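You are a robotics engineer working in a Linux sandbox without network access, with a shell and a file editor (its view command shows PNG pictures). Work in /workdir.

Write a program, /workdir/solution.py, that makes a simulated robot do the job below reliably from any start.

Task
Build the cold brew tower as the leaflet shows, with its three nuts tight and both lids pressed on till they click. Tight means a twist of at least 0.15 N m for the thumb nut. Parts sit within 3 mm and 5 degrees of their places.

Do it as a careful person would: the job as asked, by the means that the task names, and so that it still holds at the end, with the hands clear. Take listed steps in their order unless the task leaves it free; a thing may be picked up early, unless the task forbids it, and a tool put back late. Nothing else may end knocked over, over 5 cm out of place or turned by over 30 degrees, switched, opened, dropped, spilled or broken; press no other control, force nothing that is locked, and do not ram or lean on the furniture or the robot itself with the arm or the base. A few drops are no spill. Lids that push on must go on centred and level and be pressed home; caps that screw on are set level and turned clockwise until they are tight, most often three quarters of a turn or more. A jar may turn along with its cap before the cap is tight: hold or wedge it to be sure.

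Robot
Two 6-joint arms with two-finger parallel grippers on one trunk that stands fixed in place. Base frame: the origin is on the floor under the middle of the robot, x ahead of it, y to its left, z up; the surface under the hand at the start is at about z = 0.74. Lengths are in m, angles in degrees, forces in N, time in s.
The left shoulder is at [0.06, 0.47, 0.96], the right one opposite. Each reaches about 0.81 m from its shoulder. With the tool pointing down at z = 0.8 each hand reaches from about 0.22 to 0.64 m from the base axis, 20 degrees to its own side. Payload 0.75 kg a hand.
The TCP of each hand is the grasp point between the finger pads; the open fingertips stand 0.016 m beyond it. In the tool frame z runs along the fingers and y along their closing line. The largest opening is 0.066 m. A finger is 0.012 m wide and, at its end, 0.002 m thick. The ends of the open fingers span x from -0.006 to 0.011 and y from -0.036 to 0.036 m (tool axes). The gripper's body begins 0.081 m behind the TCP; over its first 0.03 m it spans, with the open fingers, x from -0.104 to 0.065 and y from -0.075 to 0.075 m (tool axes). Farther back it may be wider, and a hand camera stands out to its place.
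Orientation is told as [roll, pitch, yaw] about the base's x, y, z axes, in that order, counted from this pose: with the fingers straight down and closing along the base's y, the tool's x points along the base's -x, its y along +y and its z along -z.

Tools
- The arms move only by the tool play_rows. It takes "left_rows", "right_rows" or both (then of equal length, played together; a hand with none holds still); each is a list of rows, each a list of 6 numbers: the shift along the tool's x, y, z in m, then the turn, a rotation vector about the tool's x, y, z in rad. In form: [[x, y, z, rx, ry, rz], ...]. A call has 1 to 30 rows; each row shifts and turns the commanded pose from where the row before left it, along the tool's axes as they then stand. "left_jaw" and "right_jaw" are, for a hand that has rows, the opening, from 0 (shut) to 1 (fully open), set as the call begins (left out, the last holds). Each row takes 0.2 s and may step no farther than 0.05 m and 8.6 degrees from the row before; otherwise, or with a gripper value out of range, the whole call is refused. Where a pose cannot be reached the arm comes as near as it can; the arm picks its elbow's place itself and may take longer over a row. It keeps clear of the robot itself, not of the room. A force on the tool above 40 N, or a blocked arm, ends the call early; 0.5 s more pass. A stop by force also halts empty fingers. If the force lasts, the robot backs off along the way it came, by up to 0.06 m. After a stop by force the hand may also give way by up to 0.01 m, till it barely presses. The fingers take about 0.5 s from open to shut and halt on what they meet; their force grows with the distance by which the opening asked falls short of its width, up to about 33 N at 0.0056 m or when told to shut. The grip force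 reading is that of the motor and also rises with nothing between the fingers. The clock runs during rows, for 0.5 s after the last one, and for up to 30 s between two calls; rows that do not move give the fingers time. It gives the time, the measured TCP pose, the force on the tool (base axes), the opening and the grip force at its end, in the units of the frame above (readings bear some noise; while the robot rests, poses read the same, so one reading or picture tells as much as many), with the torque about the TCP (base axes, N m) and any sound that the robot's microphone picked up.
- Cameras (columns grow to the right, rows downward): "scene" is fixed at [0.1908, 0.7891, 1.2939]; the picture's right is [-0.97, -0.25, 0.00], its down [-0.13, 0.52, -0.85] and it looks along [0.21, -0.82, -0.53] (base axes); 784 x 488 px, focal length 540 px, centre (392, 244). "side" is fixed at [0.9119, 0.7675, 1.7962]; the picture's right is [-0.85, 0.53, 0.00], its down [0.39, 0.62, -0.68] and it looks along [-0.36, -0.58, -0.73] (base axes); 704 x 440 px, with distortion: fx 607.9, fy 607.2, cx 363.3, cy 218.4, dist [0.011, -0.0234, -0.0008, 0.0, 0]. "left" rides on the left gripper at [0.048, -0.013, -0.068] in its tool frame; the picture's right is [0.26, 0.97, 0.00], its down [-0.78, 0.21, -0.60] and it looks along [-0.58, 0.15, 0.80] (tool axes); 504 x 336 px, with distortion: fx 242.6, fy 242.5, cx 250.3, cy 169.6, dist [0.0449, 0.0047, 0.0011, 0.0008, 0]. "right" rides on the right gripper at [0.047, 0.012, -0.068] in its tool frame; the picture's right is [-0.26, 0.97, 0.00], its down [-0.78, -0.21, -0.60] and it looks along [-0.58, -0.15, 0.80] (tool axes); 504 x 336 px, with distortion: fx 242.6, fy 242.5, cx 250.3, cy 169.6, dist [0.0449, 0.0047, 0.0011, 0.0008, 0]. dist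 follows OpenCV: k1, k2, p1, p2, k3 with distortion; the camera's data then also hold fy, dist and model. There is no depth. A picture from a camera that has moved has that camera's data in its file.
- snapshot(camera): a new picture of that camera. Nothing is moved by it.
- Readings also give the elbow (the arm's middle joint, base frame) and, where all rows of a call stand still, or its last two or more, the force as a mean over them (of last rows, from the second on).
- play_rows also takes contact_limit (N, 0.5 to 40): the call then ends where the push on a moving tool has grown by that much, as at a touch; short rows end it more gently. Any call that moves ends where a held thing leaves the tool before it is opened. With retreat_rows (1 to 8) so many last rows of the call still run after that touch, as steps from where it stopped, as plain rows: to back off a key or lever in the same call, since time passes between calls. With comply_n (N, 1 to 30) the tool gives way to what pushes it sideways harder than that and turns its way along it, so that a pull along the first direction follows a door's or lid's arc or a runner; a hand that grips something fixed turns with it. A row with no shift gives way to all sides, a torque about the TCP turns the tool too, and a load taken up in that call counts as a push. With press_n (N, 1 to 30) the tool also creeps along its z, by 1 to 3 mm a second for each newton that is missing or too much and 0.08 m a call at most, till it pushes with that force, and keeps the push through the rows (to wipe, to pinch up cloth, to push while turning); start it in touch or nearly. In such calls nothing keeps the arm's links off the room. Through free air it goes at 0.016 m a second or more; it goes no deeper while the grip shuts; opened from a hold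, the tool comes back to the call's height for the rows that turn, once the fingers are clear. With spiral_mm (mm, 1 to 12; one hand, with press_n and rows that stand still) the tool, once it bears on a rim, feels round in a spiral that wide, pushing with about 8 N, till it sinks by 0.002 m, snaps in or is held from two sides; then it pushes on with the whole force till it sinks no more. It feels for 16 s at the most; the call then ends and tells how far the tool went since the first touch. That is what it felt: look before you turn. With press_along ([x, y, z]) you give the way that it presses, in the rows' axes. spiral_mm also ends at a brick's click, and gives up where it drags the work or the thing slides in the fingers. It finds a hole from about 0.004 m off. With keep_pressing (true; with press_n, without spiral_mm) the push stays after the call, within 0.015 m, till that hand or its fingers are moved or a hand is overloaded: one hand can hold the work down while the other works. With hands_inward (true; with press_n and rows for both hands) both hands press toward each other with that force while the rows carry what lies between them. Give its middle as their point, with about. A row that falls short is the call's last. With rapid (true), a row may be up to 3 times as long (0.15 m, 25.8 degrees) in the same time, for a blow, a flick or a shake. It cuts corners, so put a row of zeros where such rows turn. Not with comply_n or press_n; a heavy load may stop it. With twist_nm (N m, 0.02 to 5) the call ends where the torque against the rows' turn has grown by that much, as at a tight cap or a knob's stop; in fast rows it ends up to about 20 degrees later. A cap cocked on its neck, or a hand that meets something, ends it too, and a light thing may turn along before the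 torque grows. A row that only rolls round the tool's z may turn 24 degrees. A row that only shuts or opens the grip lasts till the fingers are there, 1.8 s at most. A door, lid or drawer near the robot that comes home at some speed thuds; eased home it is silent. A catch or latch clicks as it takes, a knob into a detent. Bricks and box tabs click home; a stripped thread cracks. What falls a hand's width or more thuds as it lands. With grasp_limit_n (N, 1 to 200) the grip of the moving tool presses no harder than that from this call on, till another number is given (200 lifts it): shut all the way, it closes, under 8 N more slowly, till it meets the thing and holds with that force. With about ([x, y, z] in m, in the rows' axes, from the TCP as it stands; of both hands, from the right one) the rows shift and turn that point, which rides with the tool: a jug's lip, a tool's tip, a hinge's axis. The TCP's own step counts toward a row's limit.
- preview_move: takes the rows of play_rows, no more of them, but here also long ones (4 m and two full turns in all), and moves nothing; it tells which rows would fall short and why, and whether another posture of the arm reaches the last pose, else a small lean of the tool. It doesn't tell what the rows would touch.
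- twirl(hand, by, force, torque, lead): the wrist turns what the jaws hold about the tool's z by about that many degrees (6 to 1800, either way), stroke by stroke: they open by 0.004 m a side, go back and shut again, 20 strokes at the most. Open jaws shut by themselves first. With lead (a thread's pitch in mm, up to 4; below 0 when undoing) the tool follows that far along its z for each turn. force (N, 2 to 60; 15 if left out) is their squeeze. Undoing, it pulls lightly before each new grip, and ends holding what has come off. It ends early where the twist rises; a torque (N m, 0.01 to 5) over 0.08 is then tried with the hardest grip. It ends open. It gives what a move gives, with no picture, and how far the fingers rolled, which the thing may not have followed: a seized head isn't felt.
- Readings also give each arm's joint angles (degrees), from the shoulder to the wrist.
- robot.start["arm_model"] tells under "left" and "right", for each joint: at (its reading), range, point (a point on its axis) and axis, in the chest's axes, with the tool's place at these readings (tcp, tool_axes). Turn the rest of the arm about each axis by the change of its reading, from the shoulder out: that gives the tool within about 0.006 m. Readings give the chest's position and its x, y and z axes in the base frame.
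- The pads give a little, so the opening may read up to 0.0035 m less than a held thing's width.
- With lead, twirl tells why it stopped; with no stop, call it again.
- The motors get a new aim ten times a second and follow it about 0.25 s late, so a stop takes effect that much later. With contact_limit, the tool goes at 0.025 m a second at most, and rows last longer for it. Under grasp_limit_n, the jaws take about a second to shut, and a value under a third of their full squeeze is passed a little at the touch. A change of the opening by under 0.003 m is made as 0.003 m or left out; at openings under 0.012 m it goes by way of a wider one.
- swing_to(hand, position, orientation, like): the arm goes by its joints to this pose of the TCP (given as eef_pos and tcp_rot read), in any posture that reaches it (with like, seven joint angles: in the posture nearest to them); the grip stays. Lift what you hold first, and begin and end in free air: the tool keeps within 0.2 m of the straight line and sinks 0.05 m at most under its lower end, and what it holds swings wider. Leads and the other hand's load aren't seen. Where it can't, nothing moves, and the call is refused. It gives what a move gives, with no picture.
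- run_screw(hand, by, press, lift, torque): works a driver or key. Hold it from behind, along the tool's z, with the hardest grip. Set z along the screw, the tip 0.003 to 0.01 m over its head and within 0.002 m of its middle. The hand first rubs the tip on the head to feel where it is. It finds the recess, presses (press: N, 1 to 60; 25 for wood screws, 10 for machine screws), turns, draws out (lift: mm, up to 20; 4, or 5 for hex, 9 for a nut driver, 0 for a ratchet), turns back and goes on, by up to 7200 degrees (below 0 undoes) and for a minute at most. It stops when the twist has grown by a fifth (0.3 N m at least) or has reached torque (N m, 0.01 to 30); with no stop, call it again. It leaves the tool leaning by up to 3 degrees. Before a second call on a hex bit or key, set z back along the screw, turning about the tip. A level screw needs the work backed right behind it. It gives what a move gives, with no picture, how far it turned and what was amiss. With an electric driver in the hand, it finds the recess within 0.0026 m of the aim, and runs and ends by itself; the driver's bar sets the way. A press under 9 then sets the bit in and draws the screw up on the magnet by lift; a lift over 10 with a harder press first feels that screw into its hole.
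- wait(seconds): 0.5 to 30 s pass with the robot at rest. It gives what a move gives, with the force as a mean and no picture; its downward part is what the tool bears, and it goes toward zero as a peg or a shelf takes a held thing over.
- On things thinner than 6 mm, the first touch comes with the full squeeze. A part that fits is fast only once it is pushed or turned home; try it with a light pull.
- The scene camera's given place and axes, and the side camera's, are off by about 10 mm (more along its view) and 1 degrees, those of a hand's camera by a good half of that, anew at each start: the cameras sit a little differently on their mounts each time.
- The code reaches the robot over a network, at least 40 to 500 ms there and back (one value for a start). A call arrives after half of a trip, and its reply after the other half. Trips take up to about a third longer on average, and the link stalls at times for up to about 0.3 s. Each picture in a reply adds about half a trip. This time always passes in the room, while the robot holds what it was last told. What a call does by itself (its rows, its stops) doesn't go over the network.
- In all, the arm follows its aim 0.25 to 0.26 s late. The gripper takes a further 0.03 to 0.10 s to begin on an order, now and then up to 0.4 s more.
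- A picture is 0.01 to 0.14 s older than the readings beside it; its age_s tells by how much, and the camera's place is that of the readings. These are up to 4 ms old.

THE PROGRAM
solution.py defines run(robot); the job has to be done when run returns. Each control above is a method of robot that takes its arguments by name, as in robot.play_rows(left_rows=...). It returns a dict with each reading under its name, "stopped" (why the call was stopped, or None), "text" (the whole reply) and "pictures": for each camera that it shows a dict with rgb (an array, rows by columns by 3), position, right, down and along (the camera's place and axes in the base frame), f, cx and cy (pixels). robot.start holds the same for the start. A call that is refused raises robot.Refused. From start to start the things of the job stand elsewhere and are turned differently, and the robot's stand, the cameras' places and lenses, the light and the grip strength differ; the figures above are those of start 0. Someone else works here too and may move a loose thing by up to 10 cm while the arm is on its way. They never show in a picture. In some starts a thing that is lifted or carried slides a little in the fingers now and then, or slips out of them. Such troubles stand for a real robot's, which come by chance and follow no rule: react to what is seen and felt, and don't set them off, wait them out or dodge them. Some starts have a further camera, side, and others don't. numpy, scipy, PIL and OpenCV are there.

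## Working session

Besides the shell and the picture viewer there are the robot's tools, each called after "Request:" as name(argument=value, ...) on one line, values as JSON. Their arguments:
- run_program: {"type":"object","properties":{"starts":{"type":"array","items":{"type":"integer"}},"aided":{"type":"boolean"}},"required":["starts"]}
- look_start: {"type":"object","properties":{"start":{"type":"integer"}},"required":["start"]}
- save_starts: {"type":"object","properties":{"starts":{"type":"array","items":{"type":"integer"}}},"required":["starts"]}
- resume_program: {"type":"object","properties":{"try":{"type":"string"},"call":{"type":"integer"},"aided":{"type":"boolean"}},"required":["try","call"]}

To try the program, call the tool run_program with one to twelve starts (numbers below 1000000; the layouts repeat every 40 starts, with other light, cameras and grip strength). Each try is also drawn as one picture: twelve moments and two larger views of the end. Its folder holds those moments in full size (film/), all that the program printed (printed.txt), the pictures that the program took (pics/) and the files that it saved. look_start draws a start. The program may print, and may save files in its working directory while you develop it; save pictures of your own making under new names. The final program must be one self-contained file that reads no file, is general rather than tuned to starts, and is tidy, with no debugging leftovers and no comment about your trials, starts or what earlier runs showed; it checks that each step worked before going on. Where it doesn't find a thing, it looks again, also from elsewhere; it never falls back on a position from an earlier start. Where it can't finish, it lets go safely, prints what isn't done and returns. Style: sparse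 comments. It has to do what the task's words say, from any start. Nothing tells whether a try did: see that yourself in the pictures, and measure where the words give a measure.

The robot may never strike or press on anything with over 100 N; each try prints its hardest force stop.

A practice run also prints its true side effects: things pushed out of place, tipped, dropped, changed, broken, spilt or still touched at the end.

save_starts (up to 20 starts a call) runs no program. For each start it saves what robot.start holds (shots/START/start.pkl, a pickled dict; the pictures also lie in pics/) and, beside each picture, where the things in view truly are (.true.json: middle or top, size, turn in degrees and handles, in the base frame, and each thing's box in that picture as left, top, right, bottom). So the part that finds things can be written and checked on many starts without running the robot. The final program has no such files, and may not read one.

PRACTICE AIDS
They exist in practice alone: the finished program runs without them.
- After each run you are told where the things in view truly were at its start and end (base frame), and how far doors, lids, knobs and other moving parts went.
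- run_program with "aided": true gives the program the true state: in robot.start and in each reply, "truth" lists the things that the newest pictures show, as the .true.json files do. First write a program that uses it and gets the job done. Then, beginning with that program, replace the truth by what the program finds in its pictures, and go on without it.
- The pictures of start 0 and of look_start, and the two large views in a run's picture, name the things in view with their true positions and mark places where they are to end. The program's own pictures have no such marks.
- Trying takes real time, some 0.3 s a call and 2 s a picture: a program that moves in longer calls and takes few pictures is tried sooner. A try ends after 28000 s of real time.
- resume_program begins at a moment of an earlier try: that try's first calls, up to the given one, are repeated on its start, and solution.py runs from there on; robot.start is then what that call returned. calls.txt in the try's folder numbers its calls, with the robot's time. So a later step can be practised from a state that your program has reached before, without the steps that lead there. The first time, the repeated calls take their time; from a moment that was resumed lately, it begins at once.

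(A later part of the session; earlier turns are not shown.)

```bash
cd /workdir; cat src/j_hands.py
```

```text
# ---------------------------------------------------------------- handling parts

STANDING = np.array([2.5 * MM, 2.5 * MM, 1.5 * MM, 0, 0, 3 * DEG])
LEANING = np.array([0, 0, 0, 2 * DEG, 2 * DEG, 0])
BETWEEN_ARMS = np.repeat([2.5 * MM, 0.35 * DEG], 3)
PER_VIEW = np.repeat([1.2 * MM, 0.2 * DEG], 3)
SLIDES = [(0, 1), (0, 2.5), (12 * DEG, 1.5), (-12 * DEG, 1.5), (26 * DEG, 1.5), (-26 * DEG, 1.5), (0, 5)]


def surface(thing):
    return thing.outside[::1 + len(thing.shape.skin) // 30]


def share_of(found, sought):
    return found.sum() / max(sought.sum(), 1)


def at_rest(thing):
    return STANDING + LEANING * (thing.name == "needle" or lean(thing.pose) > DEG)


class Hands(Bench):
    """Looking closely, taking parts up and setting them down."""

    def viewpoints(self, arm, centre, count, slants, distances, gain, shun=()):
        """One or two postures whose views together leave least doubt; gain gives a view's information matrix."""
        space, pool = self.space(arm), []
        for azimuth, slant, distance in itertools.product(range(0, 360, 15), slants, distances):
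            q = joints(arm.hand, sighting(arm, centre, azimuth * DEG, slant * DEG, distance, low=self.rng.uniform(12, 21) * DEG))
            fresh = q is not None and all(np.abs(q - other).max() > 14 * DEG for other in shun)
            if fresh and comfort(q[None]) > 0.3 and space.clearance(q, False) > 0.022:
                pool.append((q, gain(arm.glimpse(q))))
        if not pool:
            return []
        postures, gains = map(np.array, zip(*pool))
        picks = np.array(list(itertools.combinations(range(len(pool)), min(count, len(pool)))))
        doubt = np.trace(np.linalg.inv(gains[picks].sum(1) + np.eye(gains.shape[1])), axis1=1, axis2=2) + 0.03
        effort = np.abs(postures[picks] - arm.q).max(2).mean(1) + np.ptp(postures[picks], axis=1).max(1)

        @functools.cache
        def reachable(index):
            try:
                return bool(space.route(postures[index], PARKED[arm.hand], False))
            except NoWay:
                return False

        order = np.argsort(doubt * (1 + 0.1 * effort) * self.rng.uniform(1, 1.1, len(picks)))
        say('viewpoints', len(pool), 'doubt', round(doubt[order[0]], 3), 'best', round(doubt.min(), 3)) if gains.shape[1] > 3 else 0  #D
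        return next((list(postures[pick]) for pick in picks[order] if all(map(reachable, pick))), [])

    def views_from(self, arm, postures):
        views = []
        for q in sorted(postures, key=lambda q: np.abs(q - arm.q).max()):
            with contextlib.suppress(NoWay):
                if np.abs(q - arm.q).max() > 1.5 * DEG:
                    self.travel(arm, q)
                else:
                    arm.wait(0.8)
                views.append(arm.look())
        return views

    def watch(self, arm, thing, count, slants):
        """Views that tell where a thing is."""
        probes, others = surface(thing), set(self.known()) - {thing}

        def gain(view):
            ray = probes.mean(0) - view.eye
            return in_sight(view, probes, others).mean() ** 2 * (np.eye(3) - np.outer(unit(ray), unit(ray))) / (ray @ ray)

        arm.open_wide()
        distances = 0.11 + thing.shape.height / 2 + thing.shape.radius + np.array([0.02, 0.06, 0.12, 0.2])
        return self.views_from(arm, self.viewpoints(arm, probes.mean(0), count, slants, distances, gain))

    def nearest_arm(self, place):
        return min(self.arms, key=lambda arm: norm(place - SHOULDER[arm.hand]))

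    def in_tower(self, place):
        return norm(place[:2] - self.built[0].place[:2]) < 0.09

    def inspect(self, thing):
        """Close views of a loose part, which is searched for if it has moved."""
        for enough in (0.7, 0.62, 0.55):
            if thing.astray:
                self.search(thing)
            arm = self.nearest_arm(thing.place)
            self.park(arm.partner)
            steep = thing.fallen or not (thing.shape.glass or self.in_tower(thing.place))
            if not self.in_tower(thing.place):
                self.unseen = [(*thing.place[:2], 0, 0.1, 0, thing.top - 0.015)]
            views = self.watch(arm, thing, 2, (25, 40, 55) if steep else (45, 60, 70))
            self.unseen, was = [], thing.seat
            score = likeness(thing, views, self.things, at_rest(thing))
            say('inspect', thing.name, round(score, 2), (thing.place - was[:3, 3]) * 1000, thing.place * 1000); keep('inspect', views, [thing], self)  #D
            if score > enough:
                return views
            thing.seat, thing.astray = was, True
        raise Trouble(f"the {thing.name} can't be made out")

    def rise_over(self, place):
        """How far a part has to be lifted from a place to be clear of what is round it."""
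        if not self.in_tower(place):
            return 0.07
        return max(part.top for part in self.built) + 0.014 - place[2]

    def slide_for(self, thing, target):
        """How far a part may be left to go by itself: a shelf far down the rods, or the needle onto its side."""
        return 0.036 * (thing.name == "shelf" and self.rise_over(target[:3, 3]) > 0.1 or thing.name == "needle" and lean(target) > 1)

    def plan(self, arm, thing, target):
        """The grip with which an arm best takes a part and brings it to a target: mark, grip and way down to the part."""
        best, shelf = (0.0, None, None), thing.name == "shelf"
        bottom = thing.outside[:, 2].min()
        floor = bottom - 0.01 * (bottom > self.built[0].place[2] + 0.011)
        pad = PAD + 3 * MM * UP * (thing.fallen and not thing.shape.glass)
        for grip in grips_for(thing):
            here = self.space(arm, [thing], width=self.opening(thing, grip), other=False)
            there = self.space(arm, [thing], width=min(grip.opening, grip.width + 7 * MM), other=False)
            for tilt, spin in itertools.product(grip.tilts, range(0, 120, 5 if shelf else 120)):
                seat = seat_in(arm, grip, tilt, pad) @ frame(turn(2, spin * DEG))
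                put = best_way(there, target, seat, self.rise_over(target[:3, 3]), shelf, self.slide_for(thing, target))
                worth = put.mark * grip.worth
                if worth > best[0]:
                    take = best_way(here, thing.pose, seat, self.rise_over(thing.place), shelf)
                    mark = min(worth, 0.8 * take.mark + 0.2 * worth, 1.25 * take.mark)
                    if mark > best[0] and lowest(arm, take.tool, grip.opening) > floor:
                        best = mark, grip, take
        return best

    def opening(self, thing, grip):
        return min(grip.opening, grip.width + 9 * MM) if self.in_tower(thing.place) else grip.opening

    def reach_for(self, arm, thing, seat, views):
        """Puts the open fingers round a part, after a last look from just above it; tells whether they got down."""
        rise = thing.top - carry(thing.pose @ inverse(seat), PAD)[2] + 0.02
        arm.line(shifted(thing.pose @ inverse(seat), rise * UP))
        view, was = arm.look(), thing.seat
        share, count = fit(thing, [view], self.things, at_rest(thing))
        score = likeness(thing, [view, *views], self.things, 0.5 * at_rest(thing))
        say('last look', round(share, 2), count, round(score, 2), (thing.place - was[:3, 3]) * 1000); keep('last', [view], [thing], self)  #D
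        if share < (0.2 if thing.shape.glass else 0.35) or score < 0.5:
            thing.seat = was
            raise Trouble(f"the {thing.name} has moved")
        goal = thing.pose @ inverse(seat)
        arm.settle(shifted(goal, (rise - 0.009) * UP), 0.7 * MM, 4, PAD)
        arm.line(goal, 0.04)
        for _ in range(3):
            miss = carry(arm.pose, PAD) - carry(goal, PAD)
            say('reach', miss * 1000, arm.force)  #D
            blocked = miss[2] > 1.8 * MM and arm.force[2] > 7
            if blocked or norm(miss * [1, 1, 0.7]) < 1.2 * MM:
                break
            arm.settle(goal, 0.0, 1)
        return not blocked

    def take(self, arm, thing, grip, way, views):
        """Grips a part and lifts it."""
        seat, opening, lift = inverse(way.tool) @ thing.pose, self.opening(thing, grip), self.rise_over(thing.place)
        self.park(arm.partner)
        arm.jaws(opening)
        self.travel(arm, way.path[0])
        caught = self.reach_for(arm, thing, seat, views) or self.reach_for(arm, thing, seat, [])
        if caught:
            arm.jaws(0, grip.force)
            say('grip', round(arm.width * 1000, 1), (carry(arm.pose, PAD) - carry(thing.pose @ inverse(seat), PAD)) * 1000)  #D
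            caught = max(grip.width - 4.5 * MM, 0.7 * MM) < arm.width < grip.width + 2.5 * MM
        if not caught:
            arm.snags.append(arm.pose)
            arm.jaws(opening)
            raise Trouble(f"the {thing.name} wasn't caught")
        if thing.name == "shelf" and thing.home is None:
            thing.home = thing.place
        thing.seat = inverse(arm.pose) @ thing.pose
        thing.seat[1, 3] = (thing.seat[1, 3] + seat[1, 3]) / 2
        thing.holder, arm.load, arm.grip = arm, thing, grip
        arm.line(shifted(arm.pose, lift * UP), 0.06)
        self.regard(arm, arm.look())

    def regard(self, arm, own, others=()):
        """Measures how a part sits in the hand and moves the other arm's views onto it; gives the plays used, if it succeeds."""
        load, views, fits = arm.load, [own, *others], []
        undo, usual = remember([load, *others]), 0.5 if load.shape.glass else 0.85
        pitch_shows = bool(others) or load.shape.radius > 0.01
        was = load.seat  #D
        for pitch, scale in (slide for slide in SLIDES if pitch_shows or not slide[0]):
            load.seat = frame(turn(1, pitch), PAD) @ shifted(load.seat, -PAD)
            plays = [Play(load, scale * in_hand(load) * [1, 1, 1, 1, pitch_shows, 1]), Play(load, BETWEEN_ARMS, others)]
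            seek(plays[:1], [load], [own], self.things)
            if others:
                seek([Play(load, in_hand(load) * [0, 0, 0, 0.7, 1.6, 0.7]), plays[1]], [load], others, self.things)
                seek(plays[:1], [load], [own], self.things, [0.3 / scale])
            for view in others:
                plays.append(Play(load, PER_VIEW, [view]))
                seek(plays[-1:], [load], [view], self.things, [0.8])
            found, sought = refine(plays, [load], views, self.things)
            marks = (found[0] / usual + 5) / (sought[0] + 5)
            cost = 0.004 * sum(norm(play.used) ** 2 for play in plays) + 0.02 * scale + 0.15 * abs(pitch)
            fits.append((marks.mean() - cost, marks.min(), plays, remember([load, *others])))
            undo()
            if marks.min() > 0.85:
                break
        _, worst, plays, redo = max(fits, key=lambda entry: entry[0])
        if worst > 0.55:
            redo()
        d = inverse(was) @ load.seat; say('in hand', len(fits), np.array([f[0] for f in fits]), round(worst, 2), sought[0], 'pad', (carry(inverse(d), carry(inverse(was), PAD)) - carry(inverse(was), PAD)) * -1000, 'foot', d[:3, 3] * 1000, np.degrees(to_rotvec(load.seat[:3, :3] @ was[:3, :3].T)), round(arm.width * 1000, 1), 'arms', plays[1].used[:3] * 2.5); others or keep('hand', views, [load], self)  #D
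        return plays if worst > 0.55 else []

    def way_in(self, arm, target, tool=None):
        """The way down that brings the load to a target: the best one, or the one near a pose of the tool."""
        load, rise, slide = arm.load, self.rise_over(target[:3, 3]), self.slide_for(arm.load, target)
        space = self.space(arm, width=min(arm.grip.opening, arm.width + 7 * MM), load=False, other=False)
        if tool is None:
            return best_way(space, target, load.seat, rise, load.name == "shelf", slide)
        return way_down(space, aligned(tool, load, target), rise, slide)

    def let_go(self, arm, back=()):
        """Opens the fingers a little and draws them straight up and off the part."""
        load, pose = arm.load, arm.load.pose
        arm.unload(pose)
        arm.jaws(min(arm.grip.opening, arm.width + 9 * MM))
        if len(back):
            arm.follow(back)
        arm.line(shifted(arm.pose, 0.012 * UP), 0.04)
        clear = max(load.top, load.place[2] + self.rise_over(load.place) - 0.014) + 0.028
        arm.line(shifted(arm.pose, max(clear - arm.pose[2, 3], 0.01) * UP))
        arm.ahead = []

    def places_for(self, thing, radius):
        """Free places where a part may be set down, some way apart, the nearest first."""
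        spots, places = self.free_spots(radius + 0.02, [thing]), []
        if thing.home is not None and self.room_at(thing.home[None], [thing])[0] > radius:
            places.append(thing.home)
        for spot in spots[np.argsort(norm(spots - thing.place))]:
            if all(norm(spot - place) > 0.03 for place in places):
                places.append(spot)
        return places[:16]

    def rests_for(self, thing):
        """The poses in which a part may be stood on the table, and those in which it may be laid on it."""
        shape, upright = thing.shape, turn(2, bearing(thing.pose[:, 0]))
        return ([frame(upright, place) for place in self.places_for(thing, shape.radius) if thing.name != "needle"],
                [shifted(lying(thing.name, bearing(SHOULDER[self.nearest_arm(place).hand] - place)), place)
                 for place in self.places_for(thing, max(shape.radius, shape.height / 2)) if thing.name in FALLEN])

    def set_down(self, arm, wished=()):
        load = arm.load
        turns = range(0, 120, 10 if load.name == "shelf" else 120)
        for least, rest in (pair for rests in (wished, *self.rests_for(load)) for pair in itertools.product((0.6, 0.2), rests)):
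            way = max((self.way_in(arm, rest @ frame(turn(2, angle * DEG))) for angle in turns), key=lambda way: way.mark)
            if way.mark > least:
                target = way.tool @ load.seat
                self.travel(arm, way.path[0])
                arm.ahead = way.path
                others = self.watch(arm.partner, load, 1, (60, 75))
                self.regard(arm, arm.look(), others)
                way = self.way_in(arm, target, way.tool)
            if way.mark > least:
                self.make_room(arm, way.path)
                arm.line(shifted(way.tool, (way.short + 0.008) * UP))
                arm.line(shifted(way.tool, (way.short - 1.5 * MM) * UP), 0.025)
                self.let_go(arm)
                load.seat = frame(target[:3, :3], [*load.place[:2], target[2, 3]])
                say('set down', load.name, load.place * 1000, round(np.degrees(lean(target))))  #D
                return
        raise Trouble(f"no place to set the {load.name} down")

    def best_plan(self, thing, target):
        return max(((*self.plan(arm, thing, target), arm) for arm in self.arms), key=lambda plan: plan[0])

    def relay(self, thing, target, views):
        """Moves a part to a pose from which it can be brought to its target."""
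        was, options = thing.seat, []
        for rests in self.rests_for(thing):
            for rest in rests[:6 if thing.fallen else None]:
                if sum(option[0] > 0.4 for option in options) > 1:
                    break
                thing.seat = rest
                onward, thing.seat = self.best_plan(thing, target)[0], was
                if onward > 0.25:
                    mark, *plan = self.best_plan(thing, rest)
                    options.append((min(mark, onward), rest, plan))
        mark, rest, plan = max(options, key=lambda option: option[0], default=(0, None, None))
        say('relay', thing.name, mark, mark and (rest[:3, 3], lean(rest) / DEG))  #D
        if mark < 0.15:
            raise Trouble(f"no grip for the {thing.name}")
        grip, way, arm = plan
        self.take(arm, thing, grip, way, views)
        self.set_down(arm, [rest])

    def loose(self, name):
        return [thing for thing in self.things if thing.name == name and thing not in self.built]

    def fetch(self, name, target):
        """Takes a loose part up so that it can be brought to a target; gives the arm that holds it."""
        for thing in self.loose(name):
            if thing.holder:
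                return thing.holder
        for _ in range(3):
            if not self.loose(name):
                self.take_stock(target[:3, 3], 2.0, 18)
            loose = self.loose(name)
            for thing in sorted(loose, key=lambda thing: norm(thing.place - target[:3, 3]) - thing.astray):
                views = self.inspect(thing)
                mark, grip, way, arm = self.best_plan(thing, target)
                say('plan', name, arm.hand, round(mark, 2), grip and (round(grip.aside, 4), round(np.degrees(lean(way.tool @ frame(DOWN)))), round(grip.height, 4), np.degrees(way.path[-1]).round()))  #D
                if mark > 0.25:
                    self.take(arm, thing, grip, way, views)
                    return arm
            if loose:
                self.relay(thing, target, views)
        raise Trouble(f"no {name} can be had")

    def back_out(self, arm):
        """Leaves a place that was entered from the side."""
        if arm.way_out is not None:
            goal, arm.way_out = arm.pose @ frame(None, arm.way_out), None
            arm.line(goal, 0.05)

    def get_clear(self, arm):
        """Draws an arm up out of a tight place, as far as it must or can."""
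        pose, path, space = arm.pose, [arm.q], Space(arm, [], self.leaflet)
        low, room = arm.load.place if arm.load else pose[:3, 3] - 0.016 * UP, min(space.clearance(arm.q), 0.012)
        for height in np.arange(0.005, self.rise_over(low) if self.in_tower(low) else 0.86 - pose[2, 3], 0.005):
            q = joints(arm.hand, shifted(pose, height * UP), path[-1])
            if q is None or leeway(q) < min(leeway(path[0]), 0) - DEG or space.clearance(q) < room - 2 * MM:
                break
            path.append(q)
        if len(path) > 1:
            arm.follow(path[1:], 0.05)
```

```bash
cd /workdir; cat src/i_grips.py src/h_bench.py src/e_parts.py
```

```text
# ---------------------------------------------------------------- choosing grips

PAD = np.array([2.5, 0, 10]) * MM
Grip = collections.namedtuple("Grip", "aside height width opening force tilts worth", defaults=[0] * 7)
Way = collections.namedtuple("Way", "mark tool path short", defaults=[0.0])


def grips(aside, height, width, opening, force, tilts, worth=1.0):
    """Ways to hold a part: where the pads' middle lies from its axis and above its foot, and the jaws' widths, in mm."""
    return [Grip(side * MM, height * MM, width * MM, opening * MM, force, np.radians(tilts), worth) for side in {aside, -aside}]


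GRIPS = {"coaster": grips(0, 12, 58.4, 66, 12, range(30, 56, 5)),
         "beaker": (grips(0, 46, 50.5, 64, 12, range(70, 81, 5)) + grips(0, 52, 50.5, 64, 12, (70, 80), 0.8)
                    + grips(23.5, 58.5, 4, 16, 15, (40, 45, 50), 0.55) + grips(23.5, 60.5, 4, 16, 15, (55, 60), 0.45)),
         "brown lid": grips(15.5, 18, 21, 29, 20, range(9, 14)) + grips(0, 15, 51.8, 66, 15, (20, 35, 50)),
         "cup": (grips(0, 48, 46, 60, 12, range(65, 81, 5)) + grips(0, 57, 46, 60, 12, (60, 70, 80), 0.8)
                 + grips(21.5, 62.5, 4, 16, 15, (40, 45, 50), 0.55) + grips(21.5, 64.5, 4, 16, 15, (55, 60), 0.45)),
         "filter": grips(0, 57, 12.6, 30, 15, range(20, 71, 10)),
         "sleeve": grips(0, 74, 18, 36, 20, range(35, 76, 10)) + grips(0, 84, 18, 36, 20, range(35, 76, 10), 0.8),
         "shelf": (grips(42, 1.5, 52, 66, 200, (5, 10, 15, 22, 28)) + grips(42, 4, 52, 66, 200, (3, 35), 0.75)
                   + grips(42, 8.5, 52, 66, 200, (5, 20, 35), 0.4)),
         "nut": grips(0, 10.2, 25, 42, 15, range(0, 51, 10)),
         "tank": grips(0, 54, 58, 66, 12, range(20, 66, 10)),
         "pale lid": grips(0, 15, 59.8, 66, 20, range(15, 56, 10)),
         "needle": grips(0, 86, 16, 34, 15, range(20, 71, 10))}


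def grips_for(thing):
    usual = GRIPS[thing.name]
    return usual + [usual[0]._replace(tilts=np.radians(range(45, 141, 10)), worth=0.7)] * int(thing.fallen)


def seat_in(arm, grip, tilt, pad=PAD):
    """The pose in the tool of a part that is held upright."""
    axes = aim(0.0, tilt)
    return inverse(frame(axes, [0, grip.aside, grip.height] - axes @ (pad + arm.fingers)))


def lowest(arm, tool, opening):
    return carry(tool, arm.body(True, opening, False)[-1])[:, 2].min()


def comfort(path):
    """About 1 for a path that stays well off the joints' ends, the stretched elbow and the straight wrist."""
    bent = np.abs(path[:, 4]).min() * (np.ptp(np.sign(path[:, 4])) == 0)
    return min(((path - LOWEST) / [10, 10, 18, 10, 10, 10]).min(), ((HIGHEST - path) / [10, 7, 10, 10, 10, 10]).min(),
               (bent - 8 * DEG) / 12) / DEG


def way_down(space, tool, rise, slide=0.0):
    """The tool's way straight down to a pose, or short of it where the load may slide the rest.

    Its mark is above 0 where it will do and about 1 where it is good."""
    path = trace(space.hand, shifted(tool, spaced(rise, 0, 0.06)[:, None] * UP))
    if path is None or comfort(path) < 0 or abs(tool[2, 1]) > 0.27:
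        return Way(-9.0, tool, None)
    ease, above, ways = min(comfort(path), 1.5), min(map(space.clearance, path[::-1][1:3]), default=1), []
    snagged = any(np.less(apart(tool, snag), [0.03, 35 * DEG]).all() for snag in space.snags)
    for short in np.arange(0, slide + MM, 0.012):
        room = min(above, space.clearance(joints(space.hand, shifted(tool, short * UP), path[-1]))) / (9 * MM)
        mark = min(ease, room, 1) * (1 + 0.1 * (ease + min(room, 2) - np.abs(path[:, 3]).max() / 2 - 4 * abs(tool[2, 1])))
        ways.append(Way(mark * (0.6 if snagged else 1) * (1 - short / 0.14), tool, path, short))
        if room >= min(ease, above / (9 * MM), 1):
            break
    return max(ways, key=lambda way: way.mark)


def best_way(space, pose, seat, rise, threefold=False, slide=0.0):
    """The best way down to a part that is to sit so in the tool, over the turns that leave the part the same."""
    def best(turns):
        ways = [way_down(space, tool, rise, slide) for tool in pose @ frame(turn(2, np.radians(turns))) @ inverse(seat)]
        return max(zip(ways, turns), key=lambda pair: pair[0].mark)

    way, angle = best(range(0, 360, 120 if threefold else 6))
    return way if threefold or not -0.3 < way.mark < 1 else best(range(angle - 4, angle + 5))[0]


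def aligned(tool, load, target):
    """The pose near the tool's in which it holds its load at the target."""
    spin = bearing((inverse(target) @ tool @ load.seat)[:, 0])
    return target @ frame(turn(2, spin - wrap(spin, 120 * DEG) * (load.name == "shelf"))) @ inverse(load.seat)


def in_hand(thing):
    """The twists by which a held thing may differ from what is known."""
    back = inverse(thing.seat)
    shifts, turns = back[:3, :3] * [1.5 * MM, MM, 1.5 * MM], back[:3, :3] * [1.2 * DEG, 3 * DEG, 1.2 * DEG]
    return np.block([[shifts, np.cross(carry(back, PAD), turns.T).T], [np.zeros((3, 3)), turns]])


# ---------------------------------------------------------------- the bench

LEAFLET_AHEAD = np.array([0.79, -0.08, 0.87]), unit(np.array([0.87, 0, -0.5]))
KIT = collections.Counter(list(SHAPES) + 5 * ["sleeve"] + ["shelf", "nut", "nut"])
FLOORS = {"base": 0.02, "shelf": 0.008}
UNSEEN = [(0.48, -0.02, 0, 0.27, 0, 0.985), (0.7, 0, 0, 0.75, 0, 0.85)]


class Bench:
    """The arms, what is known of the things before them, and ways of looking."""

    def __init__(self, robot):
        self.arms = self.left, self.right = [Arm(robot, hand) for hand in SHOULDER]
        self.left.partner, self.right.partner = self.right, self.left
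        self.leaflet, self.unseen = LEAFLET_AHEAD, UNSEEN
        self.things, self.built = [], []
        self.rng = np.random.default_rng(0)

    def space(self, arm, without=(), **options):
        rings = [ring for thing in self.things if not thing.holder and thing not in without for ring in thing.rings()]
        return Space(arm, self.unseen + rings, self.leaflet, **options)

    def known(self):
        return [thing for thing in self.things if not thing.astray]

    def travel(self, arm, q, speed=0.18):
        if q is None:
            raise Trouble(f"out of the {arm.hand} arm's reach")
        for corner in self.space(arm).route(arm.q, q)[1:]:
            arm.go(corner, speed)

    def park(self, arm):
        if np.abs(arm.q - PARKED[arm.hand]).max() > 3 * DEG:
            self.travel(arm, PARKED[arm.hand])

    def make_room(self, arm, path):
        """Keeps a path free for an arm; tells whether the other had to leave for it."""
        body, other, arm.ahead = arm.body(True), self.space(arm).other, []
        crowded = min(other.query(np.vstack(posed(arm.hand, q, body)))[0].min() for q in path) < 0.008
        if crowded:
            say('making room')  #D
            self.park(arm.partner)
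        arm.ahead = path
        return crowded

    def wake(self):
        for arm in self.arms:
            arm.swing(arm.q - [0, max(0.02, (1.06 - arm.pose[2, 3]) / 0.45), 0, 0, 0, 0])
        for arm in self.arms:
            self.park(arm)

    def calibrate(self):
        views = []
        for attempt in range(3):
            for arm in self.arms:
                for q in telling_poses(arm, self.space(arm), self.leaflet[0], 7 if attempt else 12, self.rng):
                    self.travel(arm, q)
                    views.append(arm.look())
                self.park(arm)
            try:
                self.leaflet = calibrate(self.arms, views, self.leaflet)
                break
            except Trouble:
                if attempt == 2:
                    raise
        for arm in self.arms:
            own = [view for view in views if view.arm is arm]
            arm.white, arm.fingers = white_of(own), finger_offset(own)

    def survey(self, spots, count, earlier=()):
        """Pictures, from as many sides as may be, of places on the table."""
        known = [thing for thing in self.known() if thing.shape.height > 0.08]

        def gain(view):
            rays = view.eye - spots
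            return np.minimum(in_sight(view, spots, known) * np.maximum(rays[:, 2], 0) ** 0.5 / norm(rays) ** 2.5 / 12, 1)

        pool = []
        for arm in self.arms:
            space = self.space(arm, other=False)
            for spot, (swing, slant, distance) in zip(self.rng.choice(spots, 30 * count), self.rng.uniform(
                    [-45, 5, 0.2], [45, 55, 0.45], (30 * count, 3))):
                azimuth = bearing(spot - SHOULDER[arm.hand]) + swing * DEG
                q = joints(arm.hand, sighting(arm, spot, azimuth, slant * DEG, distance, low=5 * DEG))
                if q is not None and leeway(q) > 4 * DEG and q[4] > 12 * DEG and space.clearance(q, False) > 0.03:
                    pool.append((arm, q, gain(arm.glimpse(q))))
        covered, chosen, views = sum(map(gain, earlier), np.zeros(len(spots))), [], list(earlier)
        while pool and len(chosen) < count:
            arm, q, more = pool.pop(int(np.argmin([np.exp(-covered - more).sum() for _, _, more in pool])))
            covered += more
            chosen.append((arm, q))
            pool = [entry for entry in pool if entry[0] is not arm or np.abs(entry[1] - q).max() > 12 * DEG]
        for arm in self.arms:
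            tour = [q for owner, q in chosen if owner is arm]
            if tour:
                self.park(arm.partner)
            while tour:
                self.travel(arm, tour.pop(int(np.argmin([np.abs(q - arm.q).max() for q in tour]))))
                views.append(arm.look())
        return views

    def take_stock(self, centre, reach, count, earlier=()):
        """Looks over the table round a point, for parts that have left their places and for those that are missing."""
        spots = np.array(list(itertools.product(np.arange(0.25, 0.8, 0.04), np.arange(-0.74, 0.66, 0.04), (0.76, 0.82))))
        beside = np.abs(spots[:, 1] - self.leaflet[0][1]) > 0.2
        spots = spots[(((spots - self.leaflet[0]) @ self.leaflet[1] < 0) | beside) & (norm(spots[:, :2] - centre[:2]) < reach)]
        views = self.survey(spots, count, earlier)
        doubtful = [thing for thing in self.things if thing.astray]
        sure = self.known()
        doubtful += [thing for thing in sure if thing not in self.built and norm(thing.place[:2] - centre[:2]) < reach
                     and likeness(Thing(thing.name, thing.seat), views, set(sure) - {thing}) < 0.5]
        sure = [thing for thing in sure if thing not in doubtful]
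        found, table = [], (spots.min(0)[:2] - 0.04, spots.max(0)[:2] + 0.04)

        def wanted():
            return list((KIT - collections.Counter(thing.name for thing in sure + found)).elements())

        found += find(wanted(), views, sure, *table, fallen=bool(doubtful))
        for board in self.built if doubtful else ():
            if board.name in FLOORS:
                level = board.place[2] + FLOORS[board.name]
                found += find(wanted(), views, [thing for thing in sure if abs(thing.place[2] - level) < 0.006],
                              board.place[:2] - 0.08, board.place[:2] + 0.08, level)
        for level in (TRAY, TRAY - 0.01, TRAY + 0.01) if doubtful else ():
            found += find([name for name in wanted() if not SHAPES[name].glass], views, sure + found, *table, level, True)
        say('stock', reach, 'doubt', [t.name for t in doubtful], 'wanted', wanted() if sure else '', 'found', [(t.name, (t.place * 1000).round().tolist()) for t in found] if sure else len(found))  #D
        keep('stock', views[len(earlier):], found or self.things[:1], self); dump_stock(self, views, spots)  #D
        for new in found:
            old = min((thing for thing in doubtful if thing.name == new.name),
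                      key=lambda thing: norm(thing.place - new.place), default=None)
            if old:
                doubtful.remove(old)
                old.seat, old.astray = new.seat, False
            else:
                self.things.append(new)
        return views

    def search(self, thing):
        """Finds a part that isn't where it was: first near that place, then all over the table."""
        thing.astray, views = True, []
        for reach, count in ((0.16, 7), (0.25, 8), (2.0, 16)):
            views = self.take_stock(thing.place, reach, count, views)
            if not thing.astray:
                return
        raise Trouble(f"the {thing.name} is nowhere to be seen")

    def missing(self):
        return KIT - collections.Counter(thing.name for thing in self.things)

    def prepare(self):
        """Finds the arms' errors, the parts and the bare mat."""
        views = []
        for count in (18, 10, 10, 10):
            if self.missing():
                views = self.take_stock(self.leaflet[0], 2.0, count, views)
                self.built = [thing for thing in self.things if thing.name == "base"]
                self.unseen = UNSEEN[len(self.built):]
        if not self.built:
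            raise Trouble("the base is nowhere to be seen")
        self.unseen = []
        self.map_mat(views)

    def map_mat(self, views):
        """For points on the table: how far the bare mat reaches round them."""
        base = self.built[0]
        grid = np.dstack(np.meshgrid(np.arange(0.18, 0.7, 0.005), np.arange(-0.4, 0.35, 0.005), [base.place[2]]))
        points = grid.reshape(-1, 3)
        colours = np.ma.median(np.ma.masked_invalid(colours_at(points, views, self.things)), 0)
        distance = norm(points - base.place)
        mat = np.ma.median(colours[(distance > 0.08) & (distance < 0.1)], 0)
        unlike = (norm(np.ma.filled((colours - mat) * [0.25, 1, 1], 0)) > 0.15) & (distance > 0.08)
        unlike = ndimage.binary_opening(unlike.reshape(grid.shape[:2]), np.ones((3, 3)))
        self.mat = points, ndimage.distance_transform_edt(np.pad(~unlike, 1))[1:-1, 1:-1].ravel() * 0.005

    def room_at(self, points, without):
        """How far points on the table are from all that stands about."""
        rings = [ring for thing in self.things if thing not in without and not thing.holder for ring in thing.rings()]
        return gap_to_rings(points, np.array(rings) * [1, 1, 0, 1, 0, 1] - [0, 0, 1, 0, 0, 0])

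    def free_spots(self, radius, without):
        points, bare = self.mat
        points = points[bare > radius]
        return points[self.room_at(points, without) > radius]


# ---------------------------------------------------------------- parts

class Shape:
    """Upright rings (x, y, inner radius, outer radius, low, high), and the edges by which they are seen.

    rims are circles (x, y, radius, height), walls are cylinders (x, y, radius, low, high) seen by their outline."""

    def __init__(self, rings, rims, walls, opaque):
        self.rings, self.rims = np.reshape(rings, (-1, 6)), np.reshape(rims, (-1, 4))
        self.walls, self.opaque = np.reshape(walls, (-1, 5)), np.reshape(opaque, (-1, 6))
        self.radius, self.height = self.rings[:, [3, 5]].max(0, initial=0)
        self.glass = not len(self.opaque)

    def __add__(self, other):
        return Shape(*(np.vstack(pair) for pair in zip(self.lists(), other.lists())))

    def lists(self):
        return self.rings, self.rims, self.walls, self.opaque

    def at(self, place):
        x, y, z = place
        return Shape(*(rows + by for rows, by in zip(self.lists(), (
            [x, y, 0, 0, z, z], [x, y, 0, z], [x, y, 0, z, z], [x, y, 0, 0, z, z]))))

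    def skin(self):
        return np.array([[x, y, z] + r * heading(a) for x, y, _, r, low, high in self.rings
                         for z in spaced(low, high, 0.012) for a in spaced(0, 2 * np.pi, min(1.6, 0.011 / r))[1:]])


def turned(rings, rims, opaque=None):
    """A round shape, from rings (inner, outer, low, high) and rims (radius, height) in mm; glass has no opaque rings."""
    rings, rims, opaque = (np.pad(np.reshape(rows, (-1, size)) * MM, ((0, 0), (2, 0)))
                           for rows, size in ((rings, 4), (rims, 2), (rings if opaque is None else opaque, 4)))
    return Shape(rings, rims, rings[rings[:, 5] - rings[:, 4] > 4.5 * MM][:, [0, 1, 3, 4, 5]], opaque)


POSTS = np.array([0.055 * heading(k * 120 * DEG) for k in range(3)])
ROD = turned([(0, 3, 20, 235)], [(2.3, 235)])
PLATE = turned([(0, 75, 4, 16), (30.3, 75, 16, 20)], [(75, 4.3), (75, 20), (30.3, 20), (30.3, 16.5)])
BOARD = turned([(16.7, 68, 0, 8)], [(67.9, 0.2), (67.9, 8), (16.7, 0.3), (16.9, 7.5)],
               [(16.7, 68, 0, 7), (16.7, 48, 7, 8), (62, 68, 7, 8)])
HOLE = turned([], [(3.6, 7), (4.6, 8)], [(4.6, 7, 7, 8)])
SHAPES = {
    "base": sum(map(ROD.at, POSTS), PLATE),
    "shelf": sum(map(HOLE.at, POSTS), BOARD),
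    "sleeve": turned([(3.5, 9, 0, 95)], [(8.9, 0.5), (8.8, 95), (4.7, 95)]),
    "nut": turned([(0, 7.8, 0, 4.7), (0, 12.3, 4.7, 13.7), (0, 10.3, 13.7, 17.1)], [(7.8, 0.2), (12.3, 4.8), (12.3, 13.7), (10.3, 17.1)]),
    "coaster": turned([(0, 29, 0, 9.5), (26, 29, 9.5, 13)], [(28.9, 0.5), (28.9, 13), (26, 13), (25.8, 9.7)]),
    "beaker": turned([(0, 25, 0, 3), (23, 25, 3, 60)], [(24.2, 60), (25.1, 40.5), (25.1, 30.3), (25.1, 20), (23.5, 3.5)], []),
    "brown lid": turned([(7.8, 23.2, 0, 10), (7.8, 25.9, 10, 16)], [(23.2, 2.6), (25.9, 10), (25.8, 16), (7.8, 16)]),
    "cup": turned([(0, 15.4, 0, 21), (21, 23, 21, 64)], [(22.4, 64), (22.9, 56), (22.9, 50.2), (22.5, 21.5), (15, 1)], []),
    "filter": turned([(0, 18.5, 0, 4), (0, 2.1, 4, 50), (0, 6.3, 50, 62)], [(18.5, 4.2), (6.3, 49.8), (6.3, 61.3)]),
    "tank": turned([(0, 15.5, 0, 16), (27, 29.1, 16, 72)], [(28, 72), (29, 58), (29, 54), (29, 50), (29, 46), (28, 16.5)], []),
    "pale lid": turned([(3.2, 27.2, 0, 10), (3.2, 29.9, 10, 16)], [(27.2, 2.6), (29.9, 10), (29.8, 16), (3.2, 16)]),
    "needle": turned([(0, 2.5, 0, 76), (0, 8, 76, 89)], [(8.1, 76), (8, 89)])}
# How far a part leans when it has fallen over, in degrees, and how high its foot then lies, in mm.
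FALLEN = {"beaker": (90, 25), "cup": (90, 23), "tank": (90, 29), "sleeve": (90, 9), "nut": (90, 12.3),
          "filter": (102, 18.3), "needle": (87, 3.5)}
YELLOW = {"shelf": 0.45, "sleeve": 0.34, "nut": 0.7, "coaster": 0.33}


def lean(pose):
    return np.arccos(np.clip(pose[2, 2], -1, 1))


def lying(name, angle):
    """The pose of a fallen part whose middle is over the origin and whose top points towards an angle."""
    slant, foot = FALLEN[name]
    return frame(turn(2, angle) @ turn(1, slant * DEG), foot * MM * UP - heading(angle) * SHAPES[name].height / 2)


class Thing:
    """A part, or a stand-in that covers some parts; its seat is its pose in the room, or in the tool that holds it."""

    def __init__(self, name, seat, shape=None, covers=()):
        self.name, self.seat, self.shape, self.covers = name, seat, shape or SHAPES[name], set(covers)
        self.holder, self.astray, self.home = None, False, None

    @property
    def pose(self):
        return self.holder.pose @ self.seat if self.holder else self.seat

    @property
    def place(self):
        return self.pose[:3, 3]

    @property
    def middle(self):
        return carry(self.pose, self.shape.height / 2 * UP)

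    @property
    def fallen(self):
        return lean(self.pose) > 50 * DEG

    @property
    def outside(self):
        return carry(self.pose, self.shape.skin)

    @property
    def top(self):
        return self.outside[:, 2].max()

    def seen_in(self, view):
        return view.tools[self.holder.hand] @ self.seat if self.holder else self.seat

    def rings(self):
        """Upright rings that cover it, even where it leans."""
        if self.astray:
            return np.array([[*self.place[:2], 0, 0.1 + self.shape.radius, 0, TRAY + self.shape.height]])
        x, y, inner, outer, low, high = self.shape.rings.T
        ends = [carry(self.pose, np.column_stack([x, y, z])) for z in (low, high)]
        lean = norm(self.pose[:2, 2])
        sway, rise = lean * (high - low) / 2, lean * outer
        return np.column_stack([(ends[0] + ends[1])[:, :2] / 2, np.where(inner > 0, inner - sway, -1), outer + sway,
                                np.minimum(*ends)[:, 2] - rise, np.maximum(*ends)[:, 2] + rise])
```

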